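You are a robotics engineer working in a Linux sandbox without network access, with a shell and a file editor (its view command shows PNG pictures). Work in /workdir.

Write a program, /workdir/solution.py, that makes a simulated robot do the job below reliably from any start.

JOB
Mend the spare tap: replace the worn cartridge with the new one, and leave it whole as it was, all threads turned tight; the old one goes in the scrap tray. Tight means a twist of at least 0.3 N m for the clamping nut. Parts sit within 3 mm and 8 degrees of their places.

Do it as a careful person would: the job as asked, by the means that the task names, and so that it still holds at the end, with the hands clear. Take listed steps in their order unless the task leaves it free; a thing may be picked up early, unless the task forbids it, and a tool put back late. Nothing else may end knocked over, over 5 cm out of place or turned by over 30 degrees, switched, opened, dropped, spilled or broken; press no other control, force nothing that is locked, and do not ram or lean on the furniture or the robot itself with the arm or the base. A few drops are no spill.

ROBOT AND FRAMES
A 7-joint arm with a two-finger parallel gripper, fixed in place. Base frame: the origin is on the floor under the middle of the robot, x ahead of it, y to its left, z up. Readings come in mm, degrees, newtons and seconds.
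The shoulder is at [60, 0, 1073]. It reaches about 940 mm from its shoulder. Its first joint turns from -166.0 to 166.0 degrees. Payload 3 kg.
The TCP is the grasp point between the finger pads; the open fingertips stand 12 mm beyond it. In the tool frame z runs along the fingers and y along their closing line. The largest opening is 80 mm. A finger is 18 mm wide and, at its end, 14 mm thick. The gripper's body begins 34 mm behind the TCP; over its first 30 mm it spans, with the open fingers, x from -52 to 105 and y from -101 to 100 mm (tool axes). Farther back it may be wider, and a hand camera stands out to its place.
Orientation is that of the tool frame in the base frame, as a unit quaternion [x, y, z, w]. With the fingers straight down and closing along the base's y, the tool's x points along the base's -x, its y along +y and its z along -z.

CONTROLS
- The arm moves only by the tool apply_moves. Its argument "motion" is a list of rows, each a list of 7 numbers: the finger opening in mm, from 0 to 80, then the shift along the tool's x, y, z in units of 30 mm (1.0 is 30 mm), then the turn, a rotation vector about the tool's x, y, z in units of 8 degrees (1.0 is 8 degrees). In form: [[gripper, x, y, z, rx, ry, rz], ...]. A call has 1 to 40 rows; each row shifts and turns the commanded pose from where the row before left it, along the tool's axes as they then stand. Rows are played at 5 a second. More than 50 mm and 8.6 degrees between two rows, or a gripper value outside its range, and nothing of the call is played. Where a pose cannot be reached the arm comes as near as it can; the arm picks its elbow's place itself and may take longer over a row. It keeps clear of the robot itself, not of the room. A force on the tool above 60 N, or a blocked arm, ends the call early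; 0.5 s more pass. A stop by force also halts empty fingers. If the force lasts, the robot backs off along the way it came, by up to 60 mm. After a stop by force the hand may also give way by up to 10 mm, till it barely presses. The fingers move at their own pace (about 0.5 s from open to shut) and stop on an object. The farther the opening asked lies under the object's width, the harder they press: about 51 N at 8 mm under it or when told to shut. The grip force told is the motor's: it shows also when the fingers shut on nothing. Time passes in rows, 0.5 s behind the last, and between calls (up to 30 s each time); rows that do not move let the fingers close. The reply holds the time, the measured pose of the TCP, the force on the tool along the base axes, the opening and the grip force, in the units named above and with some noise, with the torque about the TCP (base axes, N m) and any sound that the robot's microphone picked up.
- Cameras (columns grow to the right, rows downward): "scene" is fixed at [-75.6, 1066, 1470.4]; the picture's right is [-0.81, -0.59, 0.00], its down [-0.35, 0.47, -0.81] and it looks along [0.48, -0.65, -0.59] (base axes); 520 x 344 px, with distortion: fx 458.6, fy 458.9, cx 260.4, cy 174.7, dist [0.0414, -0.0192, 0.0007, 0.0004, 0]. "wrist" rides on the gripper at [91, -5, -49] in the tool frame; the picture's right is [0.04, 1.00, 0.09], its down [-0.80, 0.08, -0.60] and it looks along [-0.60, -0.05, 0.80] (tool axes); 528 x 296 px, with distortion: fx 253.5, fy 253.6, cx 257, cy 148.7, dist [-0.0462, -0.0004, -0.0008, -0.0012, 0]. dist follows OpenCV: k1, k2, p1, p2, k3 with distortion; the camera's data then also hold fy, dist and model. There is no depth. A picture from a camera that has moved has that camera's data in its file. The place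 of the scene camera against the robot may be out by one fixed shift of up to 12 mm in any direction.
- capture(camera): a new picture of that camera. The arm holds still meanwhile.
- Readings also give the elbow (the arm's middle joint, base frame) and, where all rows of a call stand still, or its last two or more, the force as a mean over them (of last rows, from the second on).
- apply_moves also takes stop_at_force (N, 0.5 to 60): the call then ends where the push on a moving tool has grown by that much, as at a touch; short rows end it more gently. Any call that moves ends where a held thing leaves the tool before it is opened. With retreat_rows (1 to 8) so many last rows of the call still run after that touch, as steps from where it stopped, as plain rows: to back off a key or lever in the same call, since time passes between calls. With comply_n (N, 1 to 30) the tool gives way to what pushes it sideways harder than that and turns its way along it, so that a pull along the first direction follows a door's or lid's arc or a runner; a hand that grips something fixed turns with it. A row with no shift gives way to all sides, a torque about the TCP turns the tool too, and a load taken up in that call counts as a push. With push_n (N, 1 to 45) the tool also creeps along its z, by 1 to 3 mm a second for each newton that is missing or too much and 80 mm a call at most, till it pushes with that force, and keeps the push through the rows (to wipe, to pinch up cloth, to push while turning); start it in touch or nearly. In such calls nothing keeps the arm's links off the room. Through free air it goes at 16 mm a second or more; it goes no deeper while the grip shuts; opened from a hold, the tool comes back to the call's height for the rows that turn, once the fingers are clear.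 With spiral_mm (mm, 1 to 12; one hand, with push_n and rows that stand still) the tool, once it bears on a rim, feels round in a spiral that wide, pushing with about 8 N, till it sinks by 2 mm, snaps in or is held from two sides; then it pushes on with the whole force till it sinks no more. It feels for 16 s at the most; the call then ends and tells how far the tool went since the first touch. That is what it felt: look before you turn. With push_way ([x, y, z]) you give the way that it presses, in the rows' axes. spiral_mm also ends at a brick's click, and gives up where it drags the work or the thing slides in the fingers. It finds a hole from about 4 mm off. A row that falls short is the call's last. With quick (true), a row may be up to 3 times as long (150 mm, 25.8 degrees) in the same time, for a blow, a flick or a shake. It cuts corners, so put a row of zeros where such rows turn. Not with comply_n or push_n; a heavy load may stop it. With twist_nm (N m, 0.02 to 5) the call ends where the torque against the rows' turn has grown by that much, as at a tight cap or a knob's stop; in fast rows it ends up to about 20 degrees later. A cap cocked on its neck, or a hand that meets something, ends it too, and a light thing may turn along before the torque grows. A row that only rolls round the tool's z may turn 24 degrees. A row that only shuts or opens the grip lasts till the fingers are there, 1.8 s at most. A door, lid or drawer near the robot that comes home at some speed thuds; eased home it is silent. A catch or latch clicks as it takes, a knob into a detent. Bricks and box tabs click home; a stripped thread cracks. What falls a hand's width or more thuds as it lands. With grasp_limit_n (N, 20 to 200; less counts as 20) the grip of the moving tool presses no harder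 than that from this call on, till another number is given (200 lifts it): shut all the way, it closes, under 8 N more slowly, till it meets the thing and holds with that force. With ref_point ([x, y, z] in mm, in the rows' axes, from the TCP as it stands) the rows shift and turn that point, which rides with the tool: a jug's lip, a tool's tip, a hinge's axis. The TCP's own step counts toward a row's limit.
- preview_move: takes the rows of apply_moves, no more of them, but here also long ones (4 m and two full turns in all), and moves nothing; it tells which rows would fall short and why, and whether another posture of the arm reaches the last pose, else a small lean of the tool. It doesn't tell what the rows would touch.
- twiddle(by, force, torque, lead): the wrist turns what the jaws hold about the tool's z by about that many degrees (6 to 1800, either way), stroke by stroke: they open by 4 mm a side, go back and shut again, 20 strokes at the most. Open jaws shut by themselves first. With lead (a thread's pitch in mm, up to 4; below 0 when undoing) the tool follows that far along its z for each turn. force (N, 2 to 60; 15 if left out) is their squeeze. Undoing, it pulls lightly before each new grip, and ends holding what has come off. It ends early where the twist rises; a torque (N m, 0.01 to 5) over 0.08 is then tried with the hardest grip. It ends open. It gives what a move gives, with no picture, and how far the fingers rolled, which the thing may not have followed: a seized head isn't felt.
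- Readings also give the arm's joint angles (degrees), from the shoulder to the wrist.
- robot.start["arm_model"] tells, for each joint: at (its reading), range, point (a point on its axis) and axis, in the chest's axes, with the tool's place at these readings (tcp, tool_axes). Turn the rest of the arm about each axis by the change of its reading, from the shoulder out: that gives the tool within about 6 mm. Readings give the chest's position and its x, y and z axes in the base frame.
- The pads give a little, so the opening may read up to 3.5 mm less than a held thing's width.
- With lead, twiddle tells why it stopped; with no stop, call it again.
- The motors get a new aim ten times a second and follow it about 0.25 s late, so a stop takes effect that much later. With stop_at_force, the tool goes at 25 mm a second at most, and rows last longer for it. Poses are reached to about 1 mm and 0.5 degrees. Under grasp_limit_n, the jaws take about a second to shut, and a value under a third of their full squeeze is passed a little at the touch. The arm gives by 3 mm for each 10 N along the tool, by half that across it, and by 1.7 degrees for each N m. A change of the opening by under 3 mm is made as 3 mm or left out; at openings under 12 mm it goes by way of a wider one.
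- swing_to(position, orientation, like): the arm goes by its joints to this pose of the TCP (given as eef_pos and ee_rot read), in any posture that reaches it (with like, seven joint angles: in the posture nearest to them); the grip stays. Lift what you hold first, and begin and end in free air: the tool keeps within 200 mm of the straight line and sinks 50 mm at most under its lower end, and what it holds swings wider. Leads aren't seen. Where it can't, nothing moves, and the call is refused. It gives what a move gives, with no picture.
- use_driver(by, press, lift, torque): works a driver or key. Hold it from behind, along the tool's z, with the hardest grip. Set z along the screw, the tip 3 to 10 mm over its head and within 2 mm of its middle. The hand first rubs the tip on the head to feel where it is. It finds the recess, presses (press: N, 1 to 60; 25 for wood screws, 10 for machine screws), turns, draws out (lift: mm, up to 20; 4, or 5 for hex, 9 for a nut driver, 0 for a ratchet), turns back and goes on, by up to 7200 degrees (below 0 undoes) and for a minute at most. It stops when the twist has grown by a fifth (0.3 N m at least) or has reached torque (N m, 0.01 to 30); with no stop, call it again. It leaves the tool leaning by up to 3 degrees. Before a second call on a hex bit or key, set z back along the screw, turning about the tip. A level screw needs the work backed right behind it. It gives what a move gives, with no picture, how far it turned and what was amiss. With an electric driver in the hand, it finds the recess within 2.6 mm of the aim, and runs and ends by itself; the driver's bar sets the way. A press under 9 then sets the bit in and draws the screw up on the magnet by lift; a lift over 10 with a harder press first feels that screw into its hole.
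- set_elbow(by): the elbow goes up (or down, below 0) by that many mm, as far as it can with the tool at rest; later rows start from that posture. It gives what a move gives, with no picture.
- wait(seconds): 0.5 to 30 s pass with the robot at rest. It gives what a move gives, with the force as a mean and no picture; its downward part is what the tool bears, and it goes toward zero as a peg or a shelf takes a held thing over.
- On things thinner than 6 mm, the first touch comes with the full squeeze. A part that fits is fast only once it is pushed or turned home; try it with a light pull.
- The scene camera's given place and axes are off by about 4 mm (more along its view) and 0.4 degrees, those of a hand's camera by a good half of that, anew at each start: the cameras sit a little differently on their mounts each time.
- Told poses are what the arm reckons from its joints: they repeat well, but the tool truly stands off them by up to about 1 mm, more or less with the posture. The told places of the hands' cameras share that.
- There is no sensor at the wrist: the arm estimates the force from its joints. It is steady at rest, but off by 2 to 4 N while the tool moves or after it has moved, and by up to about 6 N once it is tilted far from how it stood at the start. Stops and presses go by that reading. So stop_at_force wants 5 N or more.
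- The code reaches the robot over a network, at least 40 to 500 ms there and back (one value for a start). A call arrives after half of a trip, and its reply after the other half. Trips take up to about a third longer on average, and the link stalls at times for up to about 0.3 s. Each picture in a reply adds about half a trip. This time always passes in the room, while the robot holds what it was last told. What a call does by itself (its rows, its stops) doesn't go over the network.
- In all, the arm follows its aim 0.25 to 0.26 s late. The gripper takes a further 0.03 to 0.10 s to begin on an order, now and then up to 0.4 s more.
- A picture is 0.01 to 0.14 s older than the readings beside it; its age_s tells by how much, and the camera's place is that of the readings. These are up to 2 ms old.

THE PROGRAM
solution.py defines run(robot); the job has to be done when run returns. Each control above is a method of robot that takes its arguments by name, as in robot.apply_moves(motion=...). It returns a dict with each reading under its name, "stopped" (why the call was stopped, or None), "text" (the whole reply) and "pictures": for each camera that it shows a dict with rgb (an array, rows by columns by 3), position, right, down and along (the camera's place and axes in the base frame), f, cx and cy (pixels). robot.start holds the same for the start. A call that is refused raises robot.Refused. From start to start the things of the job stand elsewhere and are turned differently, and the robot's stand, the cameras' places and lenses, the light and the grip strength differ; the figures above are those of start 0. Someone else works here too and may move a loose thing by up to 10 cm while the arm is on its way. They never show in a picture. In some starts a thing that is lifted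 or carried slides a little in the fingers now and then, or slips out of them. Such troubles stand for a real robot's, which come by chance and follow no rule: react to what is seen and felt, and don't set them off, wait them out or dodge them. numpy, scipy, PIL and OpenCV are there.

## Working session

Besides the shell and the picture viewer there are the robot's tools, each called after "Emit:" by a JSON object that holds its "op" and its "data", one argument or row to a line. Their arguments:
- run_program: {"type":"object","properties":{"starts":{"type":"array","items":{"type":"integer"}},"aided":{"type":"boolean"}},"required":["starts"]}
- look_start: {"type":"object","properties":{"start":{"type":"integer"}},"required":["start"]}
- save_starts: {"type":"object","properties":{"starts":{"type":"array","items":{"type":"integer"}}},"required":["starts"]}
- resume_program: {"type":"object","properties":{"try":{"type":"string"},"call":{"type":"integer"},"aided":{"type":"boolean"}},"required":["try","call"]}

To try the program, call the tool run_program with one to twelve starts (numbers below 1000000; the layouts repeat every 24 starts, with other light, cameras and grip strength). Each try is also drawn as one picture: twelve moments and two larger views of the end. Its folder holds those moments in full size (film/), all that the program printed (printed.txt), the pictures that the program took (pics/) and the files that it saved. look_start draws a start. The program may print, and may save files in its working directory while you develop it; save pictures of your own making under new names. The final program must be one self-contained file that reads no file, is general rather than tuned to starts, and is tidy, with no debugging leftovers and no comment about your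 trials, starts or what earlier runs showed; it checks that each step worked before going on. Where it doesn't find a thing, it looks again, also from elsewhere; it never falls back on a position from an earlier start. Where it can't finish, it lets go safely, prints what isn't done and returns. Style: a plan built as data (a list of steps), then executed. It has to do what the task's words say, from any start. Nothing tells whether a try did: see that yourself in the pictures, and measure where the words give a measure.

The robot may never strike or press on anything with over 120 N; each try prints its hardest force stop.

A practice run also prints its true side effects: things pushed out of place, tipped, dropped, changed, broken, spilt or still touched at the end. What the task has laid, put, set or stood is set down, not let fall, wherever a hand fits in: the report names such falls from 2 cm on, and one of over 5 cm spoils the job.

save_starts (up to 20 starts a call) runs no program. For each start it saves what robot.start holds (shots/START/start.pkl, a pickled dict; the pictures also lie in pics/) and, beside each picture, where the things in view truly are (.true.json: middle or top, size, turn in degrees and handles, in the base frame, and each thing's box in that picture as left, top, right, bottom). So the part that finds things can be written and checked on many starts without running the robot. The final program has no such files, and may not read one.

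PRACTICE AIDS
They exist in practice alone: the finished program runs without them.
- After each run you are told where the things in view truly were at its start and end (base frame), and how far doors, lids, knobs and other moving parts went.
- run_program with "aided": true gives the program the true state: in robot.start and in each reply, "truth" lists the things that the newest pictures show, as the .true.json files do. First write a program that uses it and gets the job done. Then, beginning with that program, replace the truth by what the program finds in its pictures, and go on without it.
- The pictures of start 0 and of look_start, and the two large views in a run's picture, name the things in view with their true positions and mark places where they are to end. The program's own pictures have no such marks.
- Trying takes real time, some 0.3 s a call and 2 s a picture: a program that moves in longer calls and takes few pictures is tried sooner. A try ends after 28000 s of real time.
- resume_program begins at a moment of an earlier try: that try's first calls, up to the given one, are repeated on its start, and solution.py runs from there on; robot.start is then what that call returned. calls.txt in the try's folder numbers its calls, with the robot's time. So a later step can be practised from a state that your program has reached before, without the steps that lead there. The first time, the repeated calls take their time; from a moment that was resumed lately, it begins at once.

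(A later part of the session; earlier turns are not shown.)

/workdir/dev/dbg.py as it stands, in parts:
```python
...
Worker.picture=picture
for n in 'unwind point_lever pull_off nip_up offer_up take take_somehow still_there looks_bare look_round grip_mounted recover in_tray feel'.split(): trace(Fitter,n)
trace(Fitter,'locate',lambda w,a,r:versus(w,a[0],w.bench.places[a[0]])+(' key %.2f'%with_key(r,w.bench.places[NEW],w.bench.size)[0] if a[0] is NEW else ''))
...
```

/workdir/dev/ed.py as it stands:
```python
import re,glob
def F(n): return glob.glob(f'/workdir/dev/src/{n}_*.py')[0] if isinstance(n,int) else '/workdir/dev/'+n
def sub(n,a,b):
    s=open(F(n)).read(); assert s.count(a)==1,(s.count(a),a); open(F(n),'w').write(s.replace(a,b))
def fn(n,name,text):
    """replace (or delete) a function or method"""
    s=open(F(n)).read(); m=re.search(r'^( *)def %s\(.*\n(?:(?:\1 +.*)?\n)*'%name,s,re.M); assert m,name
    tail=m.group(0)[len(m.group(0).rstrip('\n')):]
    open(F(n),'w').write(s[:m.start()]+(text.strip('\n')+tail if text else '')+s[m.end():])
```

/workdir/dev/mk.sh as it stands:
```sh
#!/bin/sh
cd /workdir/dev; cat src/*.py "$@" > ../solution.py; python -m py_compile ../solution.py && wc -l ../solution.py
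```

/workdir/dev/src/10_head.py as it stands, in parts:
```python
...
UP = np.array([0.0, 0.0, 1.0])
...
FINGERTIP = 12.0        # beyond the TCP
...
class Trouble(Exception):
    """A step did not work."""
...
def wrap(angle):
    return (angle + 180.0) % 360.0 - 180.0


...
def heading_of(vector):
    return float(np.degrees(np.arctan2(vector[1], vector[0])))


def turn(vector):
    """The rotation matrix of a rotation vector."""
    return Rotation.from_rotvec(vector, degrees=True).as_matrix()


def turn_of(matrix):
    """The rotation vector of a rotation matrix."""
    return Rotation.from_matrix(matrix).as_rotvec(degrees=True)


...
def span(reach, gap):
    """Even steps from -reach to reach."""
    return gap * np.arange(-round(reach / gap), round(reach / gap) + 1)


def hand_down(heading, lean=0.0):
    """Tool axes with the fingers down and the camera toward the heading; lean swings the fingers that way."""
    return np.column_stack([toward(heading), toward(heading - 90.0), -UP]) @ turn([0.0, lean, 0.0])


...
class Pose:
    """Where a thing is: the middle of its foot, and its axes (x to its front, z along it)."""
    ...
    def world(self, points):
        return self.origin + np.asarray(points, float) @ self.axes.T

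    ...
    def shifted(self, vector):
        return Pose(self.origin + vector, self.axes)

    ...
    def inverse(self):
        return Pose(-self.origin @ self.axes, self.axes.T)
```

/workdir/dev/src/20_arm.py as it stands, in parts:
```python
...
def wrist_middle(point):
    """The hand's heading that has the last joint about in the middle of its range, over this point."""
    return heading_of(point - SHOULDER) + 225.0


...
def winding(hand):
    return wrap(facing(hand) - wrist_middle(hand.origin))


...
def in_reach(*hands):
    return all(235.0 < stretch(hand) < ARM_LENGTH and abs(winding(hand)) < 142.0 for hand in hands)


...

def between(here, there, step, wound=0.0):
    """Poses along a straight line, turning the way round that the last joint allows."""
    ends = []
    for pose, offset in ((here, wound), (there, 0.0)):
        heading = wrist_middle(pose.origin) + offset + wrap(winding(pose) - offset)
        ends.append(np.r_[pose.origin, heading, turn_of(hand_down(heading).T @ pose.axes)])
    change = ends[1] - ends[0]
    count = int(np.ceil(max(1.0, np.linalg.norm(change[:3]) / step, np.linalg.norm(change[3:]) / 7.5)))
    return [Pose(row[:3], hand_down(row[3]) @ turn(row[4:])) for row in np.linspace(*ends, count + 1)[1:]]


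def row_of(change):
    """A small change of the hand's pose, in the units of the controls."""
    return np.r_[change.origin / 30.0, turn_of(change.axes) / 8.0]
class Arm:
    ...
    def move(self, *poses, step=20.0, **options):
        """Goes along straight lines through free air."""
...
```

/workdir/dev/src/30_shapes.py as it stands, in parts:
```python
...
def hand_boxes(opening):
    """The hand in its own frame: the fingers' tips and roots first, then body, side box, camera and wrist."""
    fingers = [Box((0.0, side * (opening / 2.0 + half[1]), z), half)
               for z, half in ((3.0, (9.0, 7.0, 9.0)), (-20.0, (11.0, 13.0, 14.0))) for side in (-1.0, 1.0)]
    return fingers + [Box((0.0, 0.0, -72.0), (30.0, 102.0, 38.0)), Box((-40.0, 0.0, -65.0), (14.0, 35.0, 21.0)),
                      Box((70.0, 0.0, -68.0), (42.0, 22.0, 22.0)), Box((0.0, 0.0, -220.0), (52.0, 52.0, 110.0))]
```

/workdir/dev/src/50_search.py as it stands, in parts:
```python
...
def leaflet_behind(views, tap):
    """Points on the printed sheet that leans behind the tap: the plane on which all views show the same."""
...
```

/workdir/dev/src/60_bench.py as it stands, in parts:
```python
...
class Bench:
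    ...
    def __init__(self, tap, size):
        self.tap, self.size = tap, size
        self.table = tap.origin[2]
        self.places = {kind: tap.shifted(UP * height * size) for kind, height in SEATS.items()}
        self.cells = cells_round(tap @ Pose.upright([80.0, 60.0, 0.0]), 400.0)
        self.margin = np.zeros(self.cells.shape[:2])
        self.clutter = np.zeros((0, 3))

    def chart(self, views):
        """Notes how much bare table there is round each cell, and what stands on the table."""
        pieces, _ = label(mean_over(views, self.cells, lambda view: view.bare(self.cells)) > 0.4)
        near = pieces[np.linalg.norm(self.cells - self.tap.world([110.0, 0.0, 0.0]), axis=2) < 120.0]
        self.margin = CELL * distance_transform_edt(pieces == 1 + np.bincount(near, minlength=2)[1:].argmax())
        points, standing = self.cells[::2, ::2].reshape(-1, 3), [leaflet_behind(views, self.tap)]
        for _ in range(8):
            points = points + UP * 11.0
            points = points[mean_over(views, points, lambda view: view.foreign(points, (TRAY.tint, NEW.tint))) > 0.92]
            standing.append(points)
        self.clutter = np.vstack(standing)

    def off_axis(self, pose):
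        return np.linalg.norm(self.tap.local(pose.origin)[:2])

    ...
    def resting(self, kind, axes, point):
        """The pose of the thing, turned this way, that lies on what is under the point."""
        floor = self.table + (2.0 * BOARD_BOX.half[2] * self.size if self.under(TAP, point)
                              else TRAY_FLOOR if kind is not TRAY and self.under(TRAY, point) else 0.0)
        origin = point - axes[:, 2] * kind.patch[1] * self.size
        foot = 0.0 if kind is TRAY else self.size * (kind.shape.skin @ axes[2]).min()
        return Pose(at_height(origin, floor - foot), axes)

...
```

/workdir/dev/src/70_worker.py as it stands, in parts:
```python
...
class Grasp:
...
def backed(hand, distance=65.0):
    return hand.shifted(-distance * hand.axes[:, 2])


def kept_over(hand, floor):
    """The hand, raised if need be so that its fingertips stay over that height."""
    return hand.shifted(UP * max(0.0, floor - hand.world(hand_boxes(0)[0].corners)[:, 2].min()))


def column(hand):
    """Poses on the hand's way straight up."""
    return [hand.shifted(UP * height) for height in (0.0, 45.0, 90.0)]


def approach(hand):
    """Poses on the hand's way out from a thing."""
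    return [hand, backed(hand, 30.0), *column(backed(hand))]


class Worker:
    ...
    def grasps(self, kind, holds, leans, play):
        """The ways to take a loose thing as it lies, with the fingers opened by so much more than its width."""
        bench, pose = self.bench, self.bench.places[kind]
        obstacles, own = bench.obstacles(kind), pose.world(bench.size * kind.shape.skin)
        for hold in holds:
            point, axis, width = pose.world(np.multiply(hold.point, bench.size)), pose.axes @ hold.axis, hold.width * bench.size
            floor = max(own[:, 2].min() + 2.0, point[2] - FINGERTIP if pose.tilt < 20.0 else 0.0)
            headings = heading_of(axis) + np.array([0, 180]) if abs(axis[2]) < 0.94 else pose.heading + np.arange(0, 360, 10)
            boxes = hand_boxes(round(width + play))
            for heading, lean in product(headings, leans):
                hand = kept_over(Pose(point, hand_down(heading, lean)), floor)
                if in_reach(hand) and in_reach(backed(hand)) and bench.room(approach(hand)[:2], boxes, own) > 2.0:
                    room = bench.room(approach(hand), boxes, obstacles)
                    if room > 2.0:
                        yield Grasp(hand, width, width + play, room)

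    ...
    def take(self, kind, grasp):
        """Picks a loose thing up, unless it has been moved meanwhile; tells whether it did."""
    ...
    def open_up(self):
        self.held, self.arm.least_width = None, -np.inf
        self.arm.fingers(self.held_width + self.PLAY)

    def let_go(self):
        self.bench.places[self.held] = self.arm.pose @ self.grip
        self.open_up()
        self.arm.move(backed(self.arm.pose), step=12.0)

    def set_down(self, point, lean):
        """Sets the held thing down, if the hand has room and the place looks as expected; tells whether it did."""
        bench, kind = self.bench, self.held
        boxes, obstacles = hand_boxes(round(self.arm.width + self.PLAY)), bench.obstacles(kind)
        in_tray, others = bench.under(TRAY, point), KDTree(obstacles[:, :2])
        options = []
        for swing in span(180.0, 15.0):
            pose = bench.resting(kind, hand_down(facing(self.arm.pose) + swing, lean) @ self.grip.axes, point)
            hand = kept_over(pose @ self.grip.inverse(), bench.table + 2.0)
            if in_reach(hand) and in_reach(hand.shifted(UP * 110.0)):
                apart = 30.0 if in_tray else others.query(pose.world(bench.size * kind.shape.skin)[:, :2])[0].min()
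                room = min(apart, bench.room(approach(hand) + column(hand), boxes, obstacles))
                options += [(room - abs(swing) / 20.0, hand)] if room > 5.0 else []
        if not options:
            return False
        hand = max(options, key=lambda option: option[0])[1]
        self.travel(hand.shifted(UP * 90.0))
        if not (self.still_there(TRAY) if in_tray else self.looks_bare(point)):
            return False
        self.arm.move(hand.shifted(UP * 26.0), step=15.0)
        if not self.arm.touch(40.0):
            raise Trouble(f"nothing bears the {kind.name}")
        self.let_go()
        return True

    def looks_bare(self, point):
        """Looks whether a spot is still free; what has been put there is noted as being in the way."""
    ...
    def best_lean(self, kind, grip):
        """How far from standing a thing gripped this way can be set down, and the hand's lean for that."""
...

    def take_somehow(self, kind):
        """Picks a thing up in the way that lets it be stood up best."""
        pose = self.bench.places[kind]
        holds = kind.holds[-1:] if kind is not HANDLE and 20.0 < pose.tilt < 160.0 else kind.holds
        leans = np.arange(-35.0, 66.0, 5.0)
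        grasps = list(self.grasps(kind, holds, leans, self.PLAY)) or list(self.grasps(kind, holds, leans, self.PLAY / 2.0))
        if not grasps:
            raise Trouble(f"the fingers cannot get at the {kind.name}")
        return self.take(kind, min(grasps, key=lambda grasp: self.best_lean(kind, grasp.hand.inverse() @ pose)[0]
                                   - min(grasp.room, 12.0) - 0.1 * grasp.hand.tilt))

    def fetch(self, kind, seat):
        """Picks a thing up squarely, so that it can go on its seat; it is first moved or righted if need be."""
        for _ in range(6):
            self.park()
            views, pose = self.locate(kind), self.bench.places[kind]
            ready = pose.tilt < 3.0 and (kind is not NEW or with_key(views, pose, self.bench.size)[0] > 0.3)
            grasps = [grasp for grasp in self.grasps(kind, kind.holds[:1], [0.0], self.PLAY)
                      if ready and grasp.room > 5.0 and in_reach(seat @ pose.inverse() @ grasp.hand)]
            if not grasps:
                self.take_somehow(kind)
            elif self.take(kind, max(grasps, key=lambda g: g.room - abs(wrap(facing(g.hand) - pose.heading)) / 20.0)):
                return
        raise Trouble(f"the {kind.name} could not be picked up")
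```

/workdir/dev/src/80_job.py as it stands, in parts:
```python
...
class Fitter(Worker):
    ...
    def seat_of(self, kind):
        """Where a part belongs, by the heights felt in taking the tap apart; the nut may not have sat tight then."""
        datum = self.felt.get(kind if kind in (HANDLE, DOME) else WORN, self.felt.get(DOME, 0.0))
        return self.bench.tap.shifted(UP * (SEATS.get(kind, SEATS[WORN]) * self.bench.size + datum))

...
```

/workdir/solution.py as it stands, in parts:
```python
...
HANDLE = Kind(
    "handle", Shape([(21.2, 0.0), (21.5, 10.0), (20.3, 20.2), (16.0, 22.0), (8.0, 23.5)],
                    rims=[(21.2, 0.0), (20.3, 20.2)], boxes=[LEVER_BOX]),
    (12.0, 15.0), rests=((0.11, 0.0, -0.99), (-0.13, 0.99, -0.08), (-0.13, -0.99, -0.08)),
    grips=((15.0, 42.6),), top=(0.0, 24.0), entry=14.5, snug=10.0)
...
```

```bash
cd /workdir/dev; cat > /tmp/p.py <<'EOF'
import sys; sys.path.insert(0,'/workdir/dev')
from ed import *
fn(20,'between','''
def between(here, there, step, wound=0.0):
    """Poses along a straight line; a large turn goes the way round that the last joint allows."""
    first = wrist_middle(here.origin) + wound + wrap(winding(here) - wound)
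    last = wrist_middle(there.origin) + winding(there)
    if abs(wrap(last - first)) < 20.0:
        last = first + wrap(last - first)
    ends = [np.r_[pose.origin, heading, turn_of(hand_down(heading).T @ pose.axes)]
            for pose, heading in ((here, first), (there, last))]
    change = ends[1] - ends[0]
    count = int(np.ceil(max(1.0, np.linalg.norm(change[:3]) / step, np.linalg.norm(change[3:]) / 7.5)))
    return [Pose(row[:3], hand_down(row[3]) @ turn(row[4:])) for row in np.linspace(*ends, count + 1)[1:]]
''')
sub(70,"if in_reach(hand) and in_reach(backed(hand)) and bench","if in_reach(hand, backed(hand)) and bench")
sub(70,"if in_reach(hand) and in_reach(hand.shifted(UP * 110.0)):","if in_reach(*column(hand), backed(hand)):")
fn(70,'take_somehow','''
    def take_somehow(self, kind):
        """Picks a thing up in the way that lets it be stood up best."""
        pose = self.bench.places[kind]

        def merit(grasp):
            return min(grasp.room, 12.0) + 0.1 * grasp.hand.tilt - self.best_lean(kind, grasp.hand.inverse() @ pose)[0]

        for holds, play in product(kind.holds[1:], (self.PLAY, self.PLAY / 2.0)):
            grasps = list(self.grasps(kind, holds, np.arange(-35.0, 66.0, 5.0), play))
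            if grasps:
                return self.take(kind, max(grasps, key=merit))
        raise Trouble(f"the fingers cannot get at the {kind.name}")
'''.replace('for holds, play in product(kind.holds[1:]','holds = kind.holds if pose.tilt < 20.0 or kind is HANDLE else kind.holds[1:] or kind.holds\n        for hold, play in product(holds').replace('grasps(kind, holds,','grasps(kind, hold,'))
fn(70,'grasps','''
    def grasps(self, kind, hold, leans, play):
        """The ways to take a loose thing as it lies, with the fingers opened by so much more than its width."""
        bench, pose = self.bench, self.bench.places[kind]
        obstacles, own = bench.obstacles(kind), pose.world(bench.size * kind.shape.skin)
        point, axis = pose.world(np.multiply(hold.point, bench.size)), pose.axes @ hold.axis
        width, floor = hold.width * bench.size, own[:, 2].min() + 2.0
        if pose.tilt < 20.0:
            floor = max(floor, point[2] - FINGERTIP)
        headings = heading_of(axis) + np.array([0, 180]) if abs(axis[2]) < 0.94 else pose.heading + span(175.0, 10.0)
        boxes = hand_boxes(round(width + play))
        for heading, lean in product(headings, leans):
            hand = kept_over(Pose(point, hand_down(heading, lean)), floor)
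            if in_reach(hand, backed(hand)) and bench.room(approach(hand)[:2], boxes, own) > 2.0:
                room = bench.room(approach(hand), boxes, obstacles)
                if room > 2.0:
                    yield Grasp(hand, width, width + play, room)
''')
sub(70,"self.grasps(kind, kind.holds[:1], [0.0]","self.grasps(kind, kind.holds[0], [0.0]")
sub(80,'''                self.let_go()
                bench.places[kind] = (self.seat_of(kind) if bench.off_axis(pose) < 60.0
                                      else bench.resting(kind, turn(UP * pose.heading), pose.origin))
''','''                self.open_up()
                bench.places[kind] = (self.seat_of(kind) if bench.off_axis(pose) < 60.0
                                      else bench.resting(kind, turn(UP * pose.heading), pose.origin))
                self.arm.move(backed(self.arm.pose), step=12.0)
''')
sub(60,"self.clutter = np.zeros((0, 3))\n","self.clutter = self.leaflet = np.zeros((0, 3))\n")
sub(60,'''        points, standing = self.cells[::2, ::2].reshape(-1, 3), [leaflet_behind(views, self.tap)]
''','''        if not len(self.leaflet):
            self.leaflet = leaflet_behind(views, self.tap)
        points, standing = self.cells[::2, ::2].reshape(-1, 3), [self.leaflet]
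''')
EOF
python /tmp/p.py; ./mk.sh dbg.py
```

```text
1500 ../solution.py
```

Emit:
{"op": "run_program", "data": {
  "starts": [9,17,0,12,13,14,15,16],
  "aided": true
}}

```text
start 9: the program ran to its end; ended at 807 s after 394 calls; force stops 0; side effects: none; picture: runs/025_start9/film.png
truly, at the start (base frame, mm): new cartridge middle [186.0, 354.0, 775.0], turned -118.0 degrees; dome cover middle [182.0, 644.0, 854.0], turned -57.0 degrees; mixer handle middle [153.0, 625.0, 887.0], turned -57.0 degrees; scrap tray top [229.0, 490.0, 749.0], turned -56.0 degrees
truly, at the end (base frame, mm): 
the nut bore a twist of 0.72 N m
press the handle on: the handle does not go on
the tap is mended

start 17: the program ran to its end; ended at 853 s after 383 calls; force stops 0; side effects: none; picture: runs/025_start17/film.png
truly, at the start (base frame, mm): new cartridge middle [577.0, 178.0, 771.0], turned 55.0 degrees; dome cover middle [551.0, 274.0, 852.0], turned -99.0 degrees; mixer handle middle [515.0, 279.0, 885.0], turned -99.0 degrees; scrap tray top [380.0, 205.0, 744.0], turned -19.0 degrees; scrap tray middle [380.0, 205.0, 751.0], turned -19.0 degrees; spare tap leaflet middle [756.0, 185.0, 873.0], turned -97.0 degrees
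truly, at the end (base frame, mm): dome cover middle [551.0, 274.0, 852.0], turned -100.0 degrees; mixer handle middle [515.0, 279.0, 885.0], turned -98.0 degrees; worn cartridge middle [376.0, 206.0, 775.0], turned -98.0 degrees; scrap tray top [380.0, 205.0, 744.0], turned -19.0 degrees; spare tap leaflet middle [756.0, 185.0, 873.0], turned -97.0 degrees; scrap tray middle [380.0, 205.0, 751.0], turned -19.0 degrees; dish soap bar middle [558.0, 8.0, 751.0], turned -44.0 degrees
truly, parts that move: green mailer left inner wall turns from 90 (shut) to 0 (open) degrees: 0 at the start, 0 to 0 on the way, 0 at the end; green mailer left wall top turns from 90 (shut) to 0 (open) degrees: 0 at the start, 0 to 0 on the way, 0 at the end; green mailer left outer wall turns from 90 (shut) to 0 (open) degrees: 0 at the start, 0 to 0 on the way, 0 at the end; green mailer left back ear turns from 90 (shut) to 0 (open) degrees: 0 at the start, 0 to 0 on the way, 0 at the end; green mailer left lid wing turns from 90 (shut) to 0 (open) degrees: 0 at the start, 0 to 0 on the way, 0 at the end; green mailer left front ear turns from 90 (shut) to 0 (open) degrees: -0 at the start, -0 to -0 on the way, -0 at the end; green mailer front wall turns from 90 (shut) to 0 (open) degrees: 0 at the start, 0 to 0 on the way, 0 at the end; green mailer lid turns from 90 (shut) to 0 (open) degrees: -0 at the start, -0 to -0 on the way, -0 at the end
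looking for the new cartridge
screw the nut tight: it slipped in the fingers
the nut bore a twist of 0.70 N m
the tap is mended

start 0: the program ran to its end; ended at 642 s after 332 calls; force stops 0; side effects: none; picture: runs/025_start0/film.png
truly, at the start (base frame, mm): new cartridge middle [334.0, 485.0, 766.0], turned -143.0 degrees; dome cover middle [472.0, 559.0, 842.0], turned -86.0 degrees; mixer handle middle [438.0, 557.0, 873.0], turned -86.0 degrees; scrap tray top [502.0, 383.0, 741.0], turned -84.0 degrees
truly, at the end (base frame, mm): dome cover middle [472.0, 559.0, 842.0], turned -86.0 degrees; mixer handle middle [438.0, 557.0, 873.0], turned -86.0 degrees; worn cartridge middle [501.0, 384.0, 770.0], turned -87.0 degrees; scrap tray top [502.0, 383.0, 741.0], turned -84.0 degrees; spare tap leaflet middle [666.0, 531.0, 870.0], turned -82.0 degrees; scrap tray middle [502.0, 383.0, 748.0], turned -84.0 degrees
truly, parts that move: green mailer left inner wall turns from 90 (shut) to 0 (open) degrees: 0 at the start, 0 to 0 on the way, 0 at the end; green mailer left wall top turns from 90 (shut) to 0 (open) degrees: 0 at the start, 0 to 0 on the way, 0 at the end; green mailer left outer wall turns from 90 (shut) to 0 (open) degrees: 0 at the start, 0 to 0 on the way, 0 at the end; green mailer left back ear turns from 90 (shut) to 0 (open) degrees: 0 at the start, 0 to 0 on the way, 0 at the end; green mailer left front ear turns from 90 (shut) to 0 (open) degrees: -0 at the start, -0 to -0 on the way, -0 at the end; green mailer left lid wing turns from 90 (shut) to 0 (open) degrees: 0 at the start, 0 to 0 on the way, 0 at the end; green mailer back wall turns from 90 (shut) to 0 (open) degrees: -0 at the start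, -0 to -0 on the way, -0 at the end; green mailer lid turns from 90 (shut) to 0 (open) degrees: -0 at the start, -0 to -0 on the way, -0 at the end
the nut bore a twist of 0.71 N m
the tap is mended

start 12: the program ran to its end; ended at 805 s after 409 calls; force stops 0; side effects: none; picture: runs/025_start12/film.png
truly, at the start (base frame, mm): new cartridge middle [445.0, 251.0, 766.0], turned -106.0 degrees; dome cover middle [517.0, 552.0, 847.0], turned -76.0 degrees; mixer handle middle [483.0, 543.0, 880.0], turned -76.0 degrees; scrap tray top [503.0, 417.0, 742.0], turned 178.0 degrees; green mailer left wall top middle [505.0, 146.0, 737.0], turned to 0.0 degrees (shut 90.0, open 0.0); green mailer left outer wall middle [518.0, 114.0, 737.0], turned to 0.0 degrees (shut 90.0, open 0.0); green mailer left inner wall middle [493.0, 178.0, 737.0], turned to 0.0 degrees (shut 90.0, open 0.0); green mailer left back ear middle [606.0, 139.0, 737.0], turned to 0.0 degrees (shut 90.0, open 0.0); green mailer left front ear middle [435.0, 74.0, 737.0], turned to -0.0 degrees (shut 90.0, open 0.0)
truly, at the end (base frame, mm): dome cover middle [517.0, 552.0, 847.0], turned -76.0 degrees; mixer handle middle [482.0, 544.0, 880.0], turned -77.0 degrees; worn cartridge middle [503.0, 414.0, 772.0], turned -61.0 degrees; scrap tray top [503.0, 417.0, 742.0], turned 178.0 degrees; spare tap leaflet middle [700.0, 574.0, 868.0], turned -78.0 degrees; scrap tray middle [503.0, 417.0, 749.0], turned 178.0 degrees; dish soap bar middle [688.0, 244.0, 758.0], turned -11.0 degrees
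truly, parts that move: green mailer left wall top turns from 90 (shut) to 0 (open) degrees: 0 at the start, 0 to 0 on the way, 0 at the end; green mailer left outer wall turns from 90 (shut) to 0 (open) degrees: 0 at the start, 0 to 0 on the way, 0 at the end; green mailer left inner wall turns from 90 (shut) to 0 (open) degrees: 0 at the start, 0 to 0 on the way, 0 at the end; green mailer left back ear turns from 90 (shut) to 0 (open) degrees: 0 at the start, 0 to 0 on the way, 0 at the end; green mailer left front ear turns from 90 (shut) to 0 (open) degrees: -0 at the start, -0 to -0 on the way, -0 at the end; green mailer left lid wing turns from 90 (shut) to 0 (open) degrees: 0 at the start, 0 to 0 on the way, 0 at the end; green mailer back wall turns from 90 (shut) to 0 (open) degrees: -0 at the start, -0 to -0 on the way, -0 at the end; green mailer lid turns from 90 (shut) to 0 (open) degrees: -0 at the start, -0 to -0 on the way, -0 at the end
press the new cartridge in: the new cartridge is not home
the nut bore a twist of 0.72 N m
the tap is mended

start 13: the program ran to its end; ended at 653 s after 348 calls; force stops 0; side effects: none; picture: runs/025_start13/film.png
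truly, at the start (base frame, mm): new cartridge middle [376.0, 307.0, 773.0], turned 147.0 degrees; dome cover middle [493.0, 521.0, 851.0], turned -82.0 degrees; mixer handle middle [459.0, 516.0, 884.0], turned -82.0 degrees; scrap tray top [489.0, 361.0, 747.0], turned 44.0 degrees
truly, at the end (base frame, mm): dome cover middle [493.0, 521.0, 851.0], turned -82.0 degrees; mixer handle middle [459.0, 516.0, 884.0], turned -81.0 degrees; worn cartridge middle [488.0, 362.0, 777.0], turned -81.0 degrees; scrap tray top [489.0, 361.0, 747.0], turned 44.0 degrees; spare tap leaflet middle [725.0, 506.0, 876.0], turned -84.0 degrees; scrap tray middle [489.0, 361.0, 754.0], turned 44.0 degrees; dish soap bar middle [572.0, 245.0, 754.0], turned -46.0 degrees
truly, parts that move: green mailer left inner wall turns from 90 (shut) to 0 (open) degrees: 0 at the start, 0 to 0 on the way, 0 at the end; green mailer left wall top turns from 90 (shut) to 0 (open) degrees: 0 at the start, 0 to 0 on the way, 0 at the end; green mailer left outer wall turns from 90 (shut) to 0 (open) degrees: 0 at the start, 0 to 0 on the way, 0 at the end; green mailer left front ear turns from 90 (shut) to 0 (open) degrees: -0 at the start, -0 to -0 on the way, -0 at the end; green mailer left back ear turns from 90 (shut) to 0 (open) degrees: 0 at the start, 0 to 0 on the way, 0 at the end; green mailer left lid wing turns from 90 (shut) to 0 (open) degrees: 0 at the start, 0 to 0 on the way, 0 at the end; green mailer front wall turns from 90 (shut) to 0 (open) degrees: 0 at the start, 0 to 0 on the way, 0 at the end; green mailer back wall turns from 90 (shut) to 0 (open) degrees: -0 at the start, -0 to -0 on the way, -0 at the end
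the nut bore a twist of 0.55 N m
the tap is mended

start 14: the program ran to its end; ended at 915 s after 380 calls; force stops 0; side effects: tp nut on the floor; picture: runs/025_start14/film.png
truly, at the start (base frame, mm): new cartridge middle [108.0, 415.0, 773.0], turned 5.0 degrees; dome cover middle [59.0, 662.0, 855.0], turned -44.0 degrees; mixer handle middle [34.0, 636.0, 888.0], turned -44.0 degrees; scrap tray top [-3.0, 506.0, 746.0], turned -21.0 degrees; green mailer left inner wall middle [219.0, 282.0, 744.0], turned to 0.0 degrees (shut 90.0, open 0.0); green mailer left wall top middle [248.0, 265.0, 744.0], turned to 0.0 degrees (shut 90.0, open 0.0); dish soap bar middle [316.0, 484.0, 754.0], turned 57.0 degrees; green mailer left outer wall middle [279.0, 247.0, 744.0], turned to 0.0 degrees (shut 90.0, open 0.0); green mailer left back ear middle [331.0, 322.0, 744.0], turned to 0.0 degrees (shut 90.0, open 0.0); scrap tray middle [-3.0, 506.0, 752.0], turned -21.0 degrees; green mailer left front ear middle [239.0, 164.0, 744.0], turned to -0.0 degrees (shut 90.0, open 0.0)
truly, at the end (base frame, mm): new cartridge middle [108.0, 415.0, 773.0], turned 5.0 degrees; dome cover middle [133.0, 516.0, 755.0], turned -44.0 degrees; mixer handle middle [-115.0, 629.0, 761.0], turned -105.0 degrees; worn cartridge middle [58.0, 661.0, 855.0], turned -44.0 degrees; scrap tray top [-3.0, 506.0, 746.0], turned -21.0 degrees; spare tap leaflet middle [197.0, 800.0, 875.0], turned -36.0 degrees; scrap tray middle [-3.0, 506.0, 752.0], turned -21.0 degrees; dish soap bar middle [316.0, 484.0, 754.0], turned 57.0 degrees
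truly, parts that move: green mailer left inner wall turns from 90 (shut) to 0 (open) degrees: 0 at the start, 0 to 0 on the way, 0 at the end; green mailer left wall top turns from 90 (shut) to 0 (open) degrees: 0 at the start, 0 to 0 on the way, 0 at the end; green mailer left outer wall turns from 90 (shut) to 0 (open) degrees: 0 at the start, 0 to 0 on the way, 0 at the end; green mailer left back ear turns from 90 (shut) to 0 (open) degrees: 0 at the start, 0 to 0 on the way, 0 at the end; green mailer left front ear turns from 90 (shut) to 0 (open) degrees: -0 at the start, -0 to -0 on the way, -0 at the end; green mailer left lid wing turns from 90 (shut) to 0 (open) degrees: 0 at the start, 0 to 0 on the way, 0 at the end; green mailer back wall turns from 90 (shut) to 0 (open) degrees: -0 at the start, -0 to -0 on the way, -0 at the end; green mailer lid turns from 90 (shut) to 0 (open) degrees: -0 at the start, -0 to -0 on the way, -0 at the end
unscrew the nut and put it aside: it slipped in the fingers
looking for the nut
looking for the nut
unscrew the nut and put it aside: the nut is nowhere to be seen
looking for the nut
looking for the nut
unscrew the nut and put it aside: the nut is nowhere to be seen
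looking for the nut
looking for the nut
unscrew the nut and put it aside: the nut is nowhere to be seen
looking for the nut
looking for the nut
unscrew the nut and put it aside: the nut is nowhere to be seen
looking for the nut
looking for the nut
unscrew the nut and put it aside: the nut is nowhere to be seen
not done: unscrew the nut and put it aside; put the worn cartridge in the scrap tray; press the new cartridge in; screw the nut tight; press the dome on; press the handle on; take the hand away

start 15: the program ran to its end; ended at 704 s after 334 calls; force stops 0; side effects: none; picture: runs/025_start15/film.png
truly, at the start (base frame, mm): new cartridge middle [478.0, 503.0, 767.0], turned 134.0 degrees; dome cover middle [597.0, 452.0, 846.0], turned -93.0 degrees; mixer handle middle [562.0, 454.0, 879.0], turned -93.0 degrees; scrap tray top [460.0, 241.0, 741.0], turned 10.0 degrees; scrap tray middle [460.0, 241.0, 748.0], turned 10.0 degrees
truly, at the end (base frame, mm): dome cover middle [597.0, 452.0, 846.0], turned -93.0 degrees; mixer handle middle [562.0, 454.0, 879.0], turned -93.0 degrees; worn cartridge middle [458.0, 240.0, 771.0], turned -93.0 degrees; scrap tray top [460.0, 241.0, 741.0], turned 10.0 degrees; spare tap leaflet middle [833.0, 417.0, 869.0], turned -97.0 degrees; scrap tray middle [460.0, 241.0, 748.0], turned 10.0 degrees; dish soap bar middle [721.0, 119.0, 759.0], turned -47.0 degrees
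truly, parts that move: green mailer left front ear turns from 90 (shut) to 0 (open) degrees: -0 at the start, -0 to -0 on the way, -0 at the end; green mailer front wall turns from 90 (shut) to 0 (open) degrees: 0 at the start, 0 to 0 on the way, 0 at the end; green mailer left wall top turns from 90 (shut) to 0 (open) degrees: 0 at the start, 0 to 0 on the way, 0 at the end; green mailer left outer wall turns from 90 (shut) to 0 (open) degrees: 0 at the start, 0 to 0 on the way, 0 at the end; green mailer left inner wall turns from 90 (shut) to 0 (open) degrees: 0 at the start, 0 to 0 on the way, 0 at the end; green mailer right front ear turns from 90 (shut) to 0 (open) degrees: -0 at the start, -0 to -0 on the way, -0 at the end; green mailer left back ear turns from 90 (shut) to 0 (open) degrees: 0 at the start, 0 to 0 on the way, 0 at the end; green mailer right outer wall turns from 90 (shut) to 0 (open) degrees: 0 at the start, 0 to 0 on the way, 0 at the end
the nut bore a twist of 0.78 N m
the tap is mended

start 16: the program ran to its end; ended at 1363 s after 605 calls; force stops 0; side effects: none; picture: runs/025_start16/film.png
truly, at the start (base frame, mm): new cartridge middle [453.0, 522.0, 775.0], turned -119.0 degrees; dome cover middle [600.0, 446.0, 854.0], turned -100.0 degrees; mixer handle middle [566.0, 452.0, 887.0], turned -100.0 degrees; scrap tray top [444.0, 259.0, 749.0], turned -137.0 degrees; scrap tray middle [444.0, 259.0, 755.0], turned -137.0 degrees; green mailer left inner wall middle [443.0, 100.0, 747.0], turned to 0.0 degrees (shut 90.0, open 0.0); green mailer left wall top middle [434.0, 67.0, 747.0], turned to 0.0 degrees (shut 90.0, open 0.0)
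truly, at the end (base frame, mm): new cartridge middle [600.0, 446.0, 854.0], turned -98.0 degrees; clamping nut middle [600.0, 446.0, 852.0], turned 79.0 degrees; dome cover middle [613.0, 569.0, 758.0], turned -110.0 degrees; mixer handle middle [447.0, 431.0, 763.0], turned -114.0 degrees; worn cartridge middle [443.0, 259.0, 779.0], turned -100.0 degrees; scrap tray top [445.0, 259.0, 749.0], turned -137.0 degrees; spare tap leaflet middle [756.0, 362.0, 878.0], turned -98.0 degrees; scrap tray middle [445.0, 259.0, 755.0], turned -137.0 degrees
truly, parts that move: green mailer left inner wall turns from 90 (shut) to 0 (open) degrees: 0 at the start, 0 to 0 on the way, 0 at the end; green mailer left wall top turns from 90 (shut) to 0 (open) degrees: 0 at the start, 0 to 0 on the way, 0 at the end; green mailer left outer wall turns from 90 (shut) to 0 (open) degrees: 0 at the start, 0 to 0 on the way, 0 at the end; green mailer left front ear turns from 90 (shut) to 0 (open) degrees: -0 at the start, -0 to -0 on the way, -0 at the end; green mailer left back ear turns from 90 (shut) to 0 (open) degrees: 0 at the start, 0 to 0 on the way, 0 at the end; green mailer left lid wing turns from 90 (shut) to 0 (open) degrees: 0 at the start, 0 to 0 on the way, 0 at the end; green mailer front wall turns from 90 (shut) to 0 (open) degrees: 0 at the start, 0 to 0 on the way, 0 at the end; green mailer back wall turns from 90 (shut) to 0 (open) degrees: -0 at the start, -0 to -0 on the way, -0 at the end
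pull the dome off and put it aside: it slipped in the fingers
the nut bore a twist of 0.61 N m
press the dome on: the dome could not be picked up
press the dome on: it slipped in the fingers
press the dome on: it slipped in the fingers
press the dome on: it slipped in the fingers
looking for the dome
press the dome on: the fingers cannot get at the dome
press the dome on: the fingers cannot get at the dome
not done: press the dome on; press the handle on; take the hand away
```

```bash
cd /workdir/runs; grep -n -B14 -A8 "slipped in the fingers" 025_start14/log.txt | cut -c1-220 | head -40; echo; grep -n -B10 -A6 "pull the dome off and put it aside: it slipped" 025_start16/log.txt | cut -c1-220 | head -30
```

```text
148-    #105 moti=3 t247 [59.8, 661.8, 864.2] h197 q-124 j11 l0 F [2, -2, 1] Tz 0.0 w 45.1 37
149-    #106 moti=17 t251 [59.4, 661.8, 864.5] h107 q123 j55 l0 F [-1, -1, 0] Tz -0.09 w 45.1 37
150-  proud 4.9
151-    #107 moti=1 t252 [59.3, 661.6, 868.5] h107 q124 j56 l0 F [0, -1, 0] Tz -0.18 w 45.1 37
152-    #108 moti=3 t253 [59.3, 661.7, 868.3] h107 q123 j56 l0 F [0, -1, 0] Tz -0.17 w 45.1 37
153-    #109 moti=1 t254 [59.4, 661.5, 871.3] h107 q124 j56 l0 F [-1, -1, 0] Tz -0.17 w 45.1 37
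154-    #110 moti=1 t255 [59.1, 661.6, 875.5] h107 q124 j56 l0 F [-1, -1, -1] Tz -0.15 w 45.1 37
155-    #111 moti=1 t256 [59.0, 661.5, 878.2] h107 q124 j56 l0 F [-1, -1, 0] Tz -0.14 w 45.1 37
156-    #112 moti=1 t257 [58.9, 661.6, 882.3] h107 q124 j57 l0 F [-1, -1, -1] Tz -0.09 w 45.1 38
157-    #113 moti=1 t258 [59.0, 662.2, 886.0] h107 q124 j57 l0 F [-1, -1, -1] Tz -0.19 w 45.1 37
158-    #114 moti=3 t259 [59.2, 662.3, 885.8] h107 q124 j57 l0 F [-1, -1, -1] Tz -0.19 w 45.1 37
159-    #115 moti=7 t261 [58.6, 661.4, 924.2] h107 q125 j60 l0 F [-1, -1, 0] Tz -0.13 w 45.1 37
160-> unwind
161-    #116 moti=38 t265 [-20.8, 680.7, 924.0] h-13 q9 j40 l0 F [0, -2, 0] Tz 0.09 w 0.0 26 heard: thud stopped in row 18: the held thing left the tool
162:PRINT unscrew the nut and put it aside: it slipped in the fingers
163-> recover
164-    #117 moti=3 t266 [-20.9, 680.6, 924.0] h-13 q9 j40 l0 F [0, -2, 1] Tz 0.08 w 0.0 26 heard: thud, thud
165-    #118 moti=3 t268 [-20.8, 680.6, 923.9] h-13 q9 j40 l0 F [0, -2, 1] Tz 0.08 w 61.2 0
166-    #119 moti=6 t270 [-20.4, 680.0, 989.0] h-13 q11 j43 l0 F [0, -2, 0] Tz -0.08 w 61.2 0
167-    #120 moti=4 t271 [-20.4, 679.9, 1018.8] h-13 q12 j44 l0 F [0, -2, 0] Tz -0.03 w 61.2 0
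168-> locate nut
169-    #121 moti=22 t276 [-15.4, 710.1, 915.7] h94 q111 j52 l0 F [0, -1, 1] Tz -0.03 w 79.9 0
170-> unwind

77-    #52 moti=3 t139 [600.1, 446.2, 856.2] h170 q-100 j12 l0 F [0, -1, 2] Tz 0.05 w 47.8 65
78-< grip_mounted  [0.1 0.4 0. ]  cpu0
79-    #53 moti=1 t140 [600.1, 446.2, 856.2] h170 q-100 j12 l0 F [2, 1, -6] Tz 0.06 w 47.8 65
80-    #54 moti=1 t141 [600.2, 446.1, 863.3] h170 q-100 j12 l0 F [1, 0, 0] Tz 0.05 w 47.8 64 heard: pop
81-    #55 moti=1 t142 [600.5, 446.6, 867.3] h170 q-100 j12 l0 F [0, 0, -1] Tz 0.03 w 47.8 65
82-    #56 moti=1 t143 [600.0, 446.2, 870.2] h170 q-100 j12 l0 F [0, 0, -1] Tz 0.08 w 47.8 65
83-    #57 moti=1 t144 [600.7, 446.5, 873.7] h170 q-100 j12 l0 F [0, 0, -1] Tz 0.0 w 47.8 65
84-    #58 moti=3 t145 [600.7, 446.5, 873.7] h170 q-100 j12 l0 F [0, 0, 0] Tz 0.0 w 47.8 65
85-    #59 moti=8 t147 [600.0, 446.4, 916.4] h170 q-99 j12 l0 F [0, -1, -2] Tz -0.12 w 47.8 65
86-    #60 moti=14 t151 [538.8, 590.1, 849.8] h170 q-111 j12 l0 F [0, -1, 0] Tz -0.06 w 0.0 50 heard: thud stopped in row 14: the held thing left the tool
87:PRINT pull the dome off and put it aside: it slipped in the fingers
88-> recover
89-    #61 moti=3 t152 [538.7, 589.9, 849.7] h170 q-111 j12 l0 F [0, -1, 0] Tz -0.02 w 0.0 50
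90-    #62 moti=3 t154 [538.7, 589.9, 849.7] h170 q-111 j12 l0 F [0, -1, 0] Tz -0.02 w 64.2 0
91-    #63 moti=6 t156 [538.3, 589.6, 914.0] h170 q-110 j12 l0 F [0, 0, -1] Tz 0.06 w 64.2 0
92-    #64 moti=4 t158 [538.1, 589.7, 945.0] h170 q-110 j12 l0 F [0, 0, 0] Tz -0.01 w 64.2 0
93-> locate dome
```

```bash
cd /workdir/runs; grep -n -E "STEP 8|PRINT|< locate|< recognise dome|> take|HELD|< take|still_there" 025_start16/log.txt | sed -n '/STEP 8/,$p' | cut -c1-200 | head -70
```

```text
336:==== STEP 8 press the dome on call 260
343:< recognise dome (0.54, [570.8 600.2 770.5] h170.2 t180)  cpu1
344:< locate   TRUE-est [ -0.8   0.8 -25.3] yaw 50.8 tilt 180 cpu1
345:> take_somehow dome
346:> take dome G([570.8 600.2 762.4] h150.2 t150 f150 room 8)
348:> still_there dome
349:< still_there  True  cpu0
353:< take  True  cpu0
354:< take_somehow  True  cpu1
357:  HELD dome TRUE-est [ 11.4  -3.1 -13.4] yaw -73.4 tilt 93
368:< recognise dome (0.48, [515.9 567.8 769.6] h161.3 t90)  cpu1
369:< locate   TRUE-est [ 11.1  -4.8 -12.4] yaw -179.3 tilt 90 cpu1
370:> take_somehow dome
371:> take dome G([529.2 563.3 769.6] h161.3 t180 f161 room 25)
373:> still_there dome
374:< still_there  True  cpu0
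378:< take  True  cpu0
379:< take_somehow  True  cpu0
382:  HELD dome TRUE-est [ 12.2  -1.3 -12.2] yaw 152.7 tilt 90
393:< recognise dome (0.50, [524.4 605.1 769.6] h174.4 t90)  cpu1
394:< locate   TRUE-est [ 11.6  -1.1 -12.1] yaw -178.4 tilt 90 cpu1
395:> take_somehow dome
396:> take dome G([538.3 603.7 769.6] h174.5 t180 f175 room 25)
398:> still_there dome
399:< still_there  True  cpu0
403:< take  True  cpu0
404:< take_somehow  True  cpu0
407:  HELD dome TRUE-est [ 11.6  -1.8 -12.4] yaw -11.6 tilt 90
418:< recognise dome (0.50, [524.2 595.  769.6] h174.4 t90)  cpu1
419:< locate   TRUE-est [ 11.8  -2.  -12. ] yaw -178.4 tilt 90 cpu1
420:> take_somehow dome
421:> take dome G([538.2 593.6 769.6] h174.2 t180 f174 room 24)
423:> still_there dome
424:< still_there  True  cpu0
428:< take  True  cpu0
429:< take_somehow  True  cpu0
432:  HELD dome TRUE-est [ 12.7  -1.7 -14. ] yaw -148.7 tilt 90
443:< recognise dome (0.50, [526.3 602.9 769.6] h173.0 t90)  cpu1
444:< locate   TRUE-est [ 11.7  -1.9 -12. ] yaw 1.0 tilt 90 cpu1
445:> take_somehow dome
446:> take dome G([540.2 601.2 769.6] h172.9 t180 f173 room 24)
448:> still_there dome
449:< still_there  True  cpu0
453:< take  True  cpu0
454:< take_somehow  True  cpu0
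457:  HELD dome TRUE-est [ 11.1  -1.6 -12.6] yaw -92.4 tilt 90
468:< recognise dome (0.52, [524.5 601.1 769.6] h172.3 t90)  cpu1
469:< locate   TRUE-est [ 11.5  -2.1 -12. ] yaw 1.7 tilt 90 cpu1
470:> take_somehow dome
471:> take dome G([538.4 599.2 769.6] h172.3 t180 f172 room 25)
473:> still_there dome
474:< still_there  True  cpu0
478:< take  True  cpu0
479:< take_somehow  True  cpu0
480:PRINT press the dome on: the dome could not be picked up
487:  HELD dome TRUE-est [ 11.9  -1.1 -12.3] yaw -32.0 tilt 90
498:< recognise dome (0.52, [525.  601.7 769.6] h171.7 t90)  cpu1
499:< locate   TRUE-est [ 12.   -1.7 -12.4] yaw 1.3 tilt 90 cpu1
500:> take_somehow dome
501:> take dome G([538.9 599.7 769.6] h171.6 t180 f172 room 25)
503:> still_there dome
504:< still_there  True  cpu0
508:< take  True  cpu0
509:< take_somehow  True  cpu0
512:  HELD dome TRUE-est [ 11.3  -1.9 -12.7] yaw 177.1 tilt 90
523:< recognise dome (0.50, [525.6 597.4 769.5] h171.5 t90)  cpu1
524:< locate   TRUE-est [ 11.4  -2.4 -12.3] yaw 0.5 tilt 90 cpu1
525:> take_somehow dome
526:> take dome G([539.4 595.3 769.5] h171.3 t180 f171 room 24)
528:> still_there dome
```

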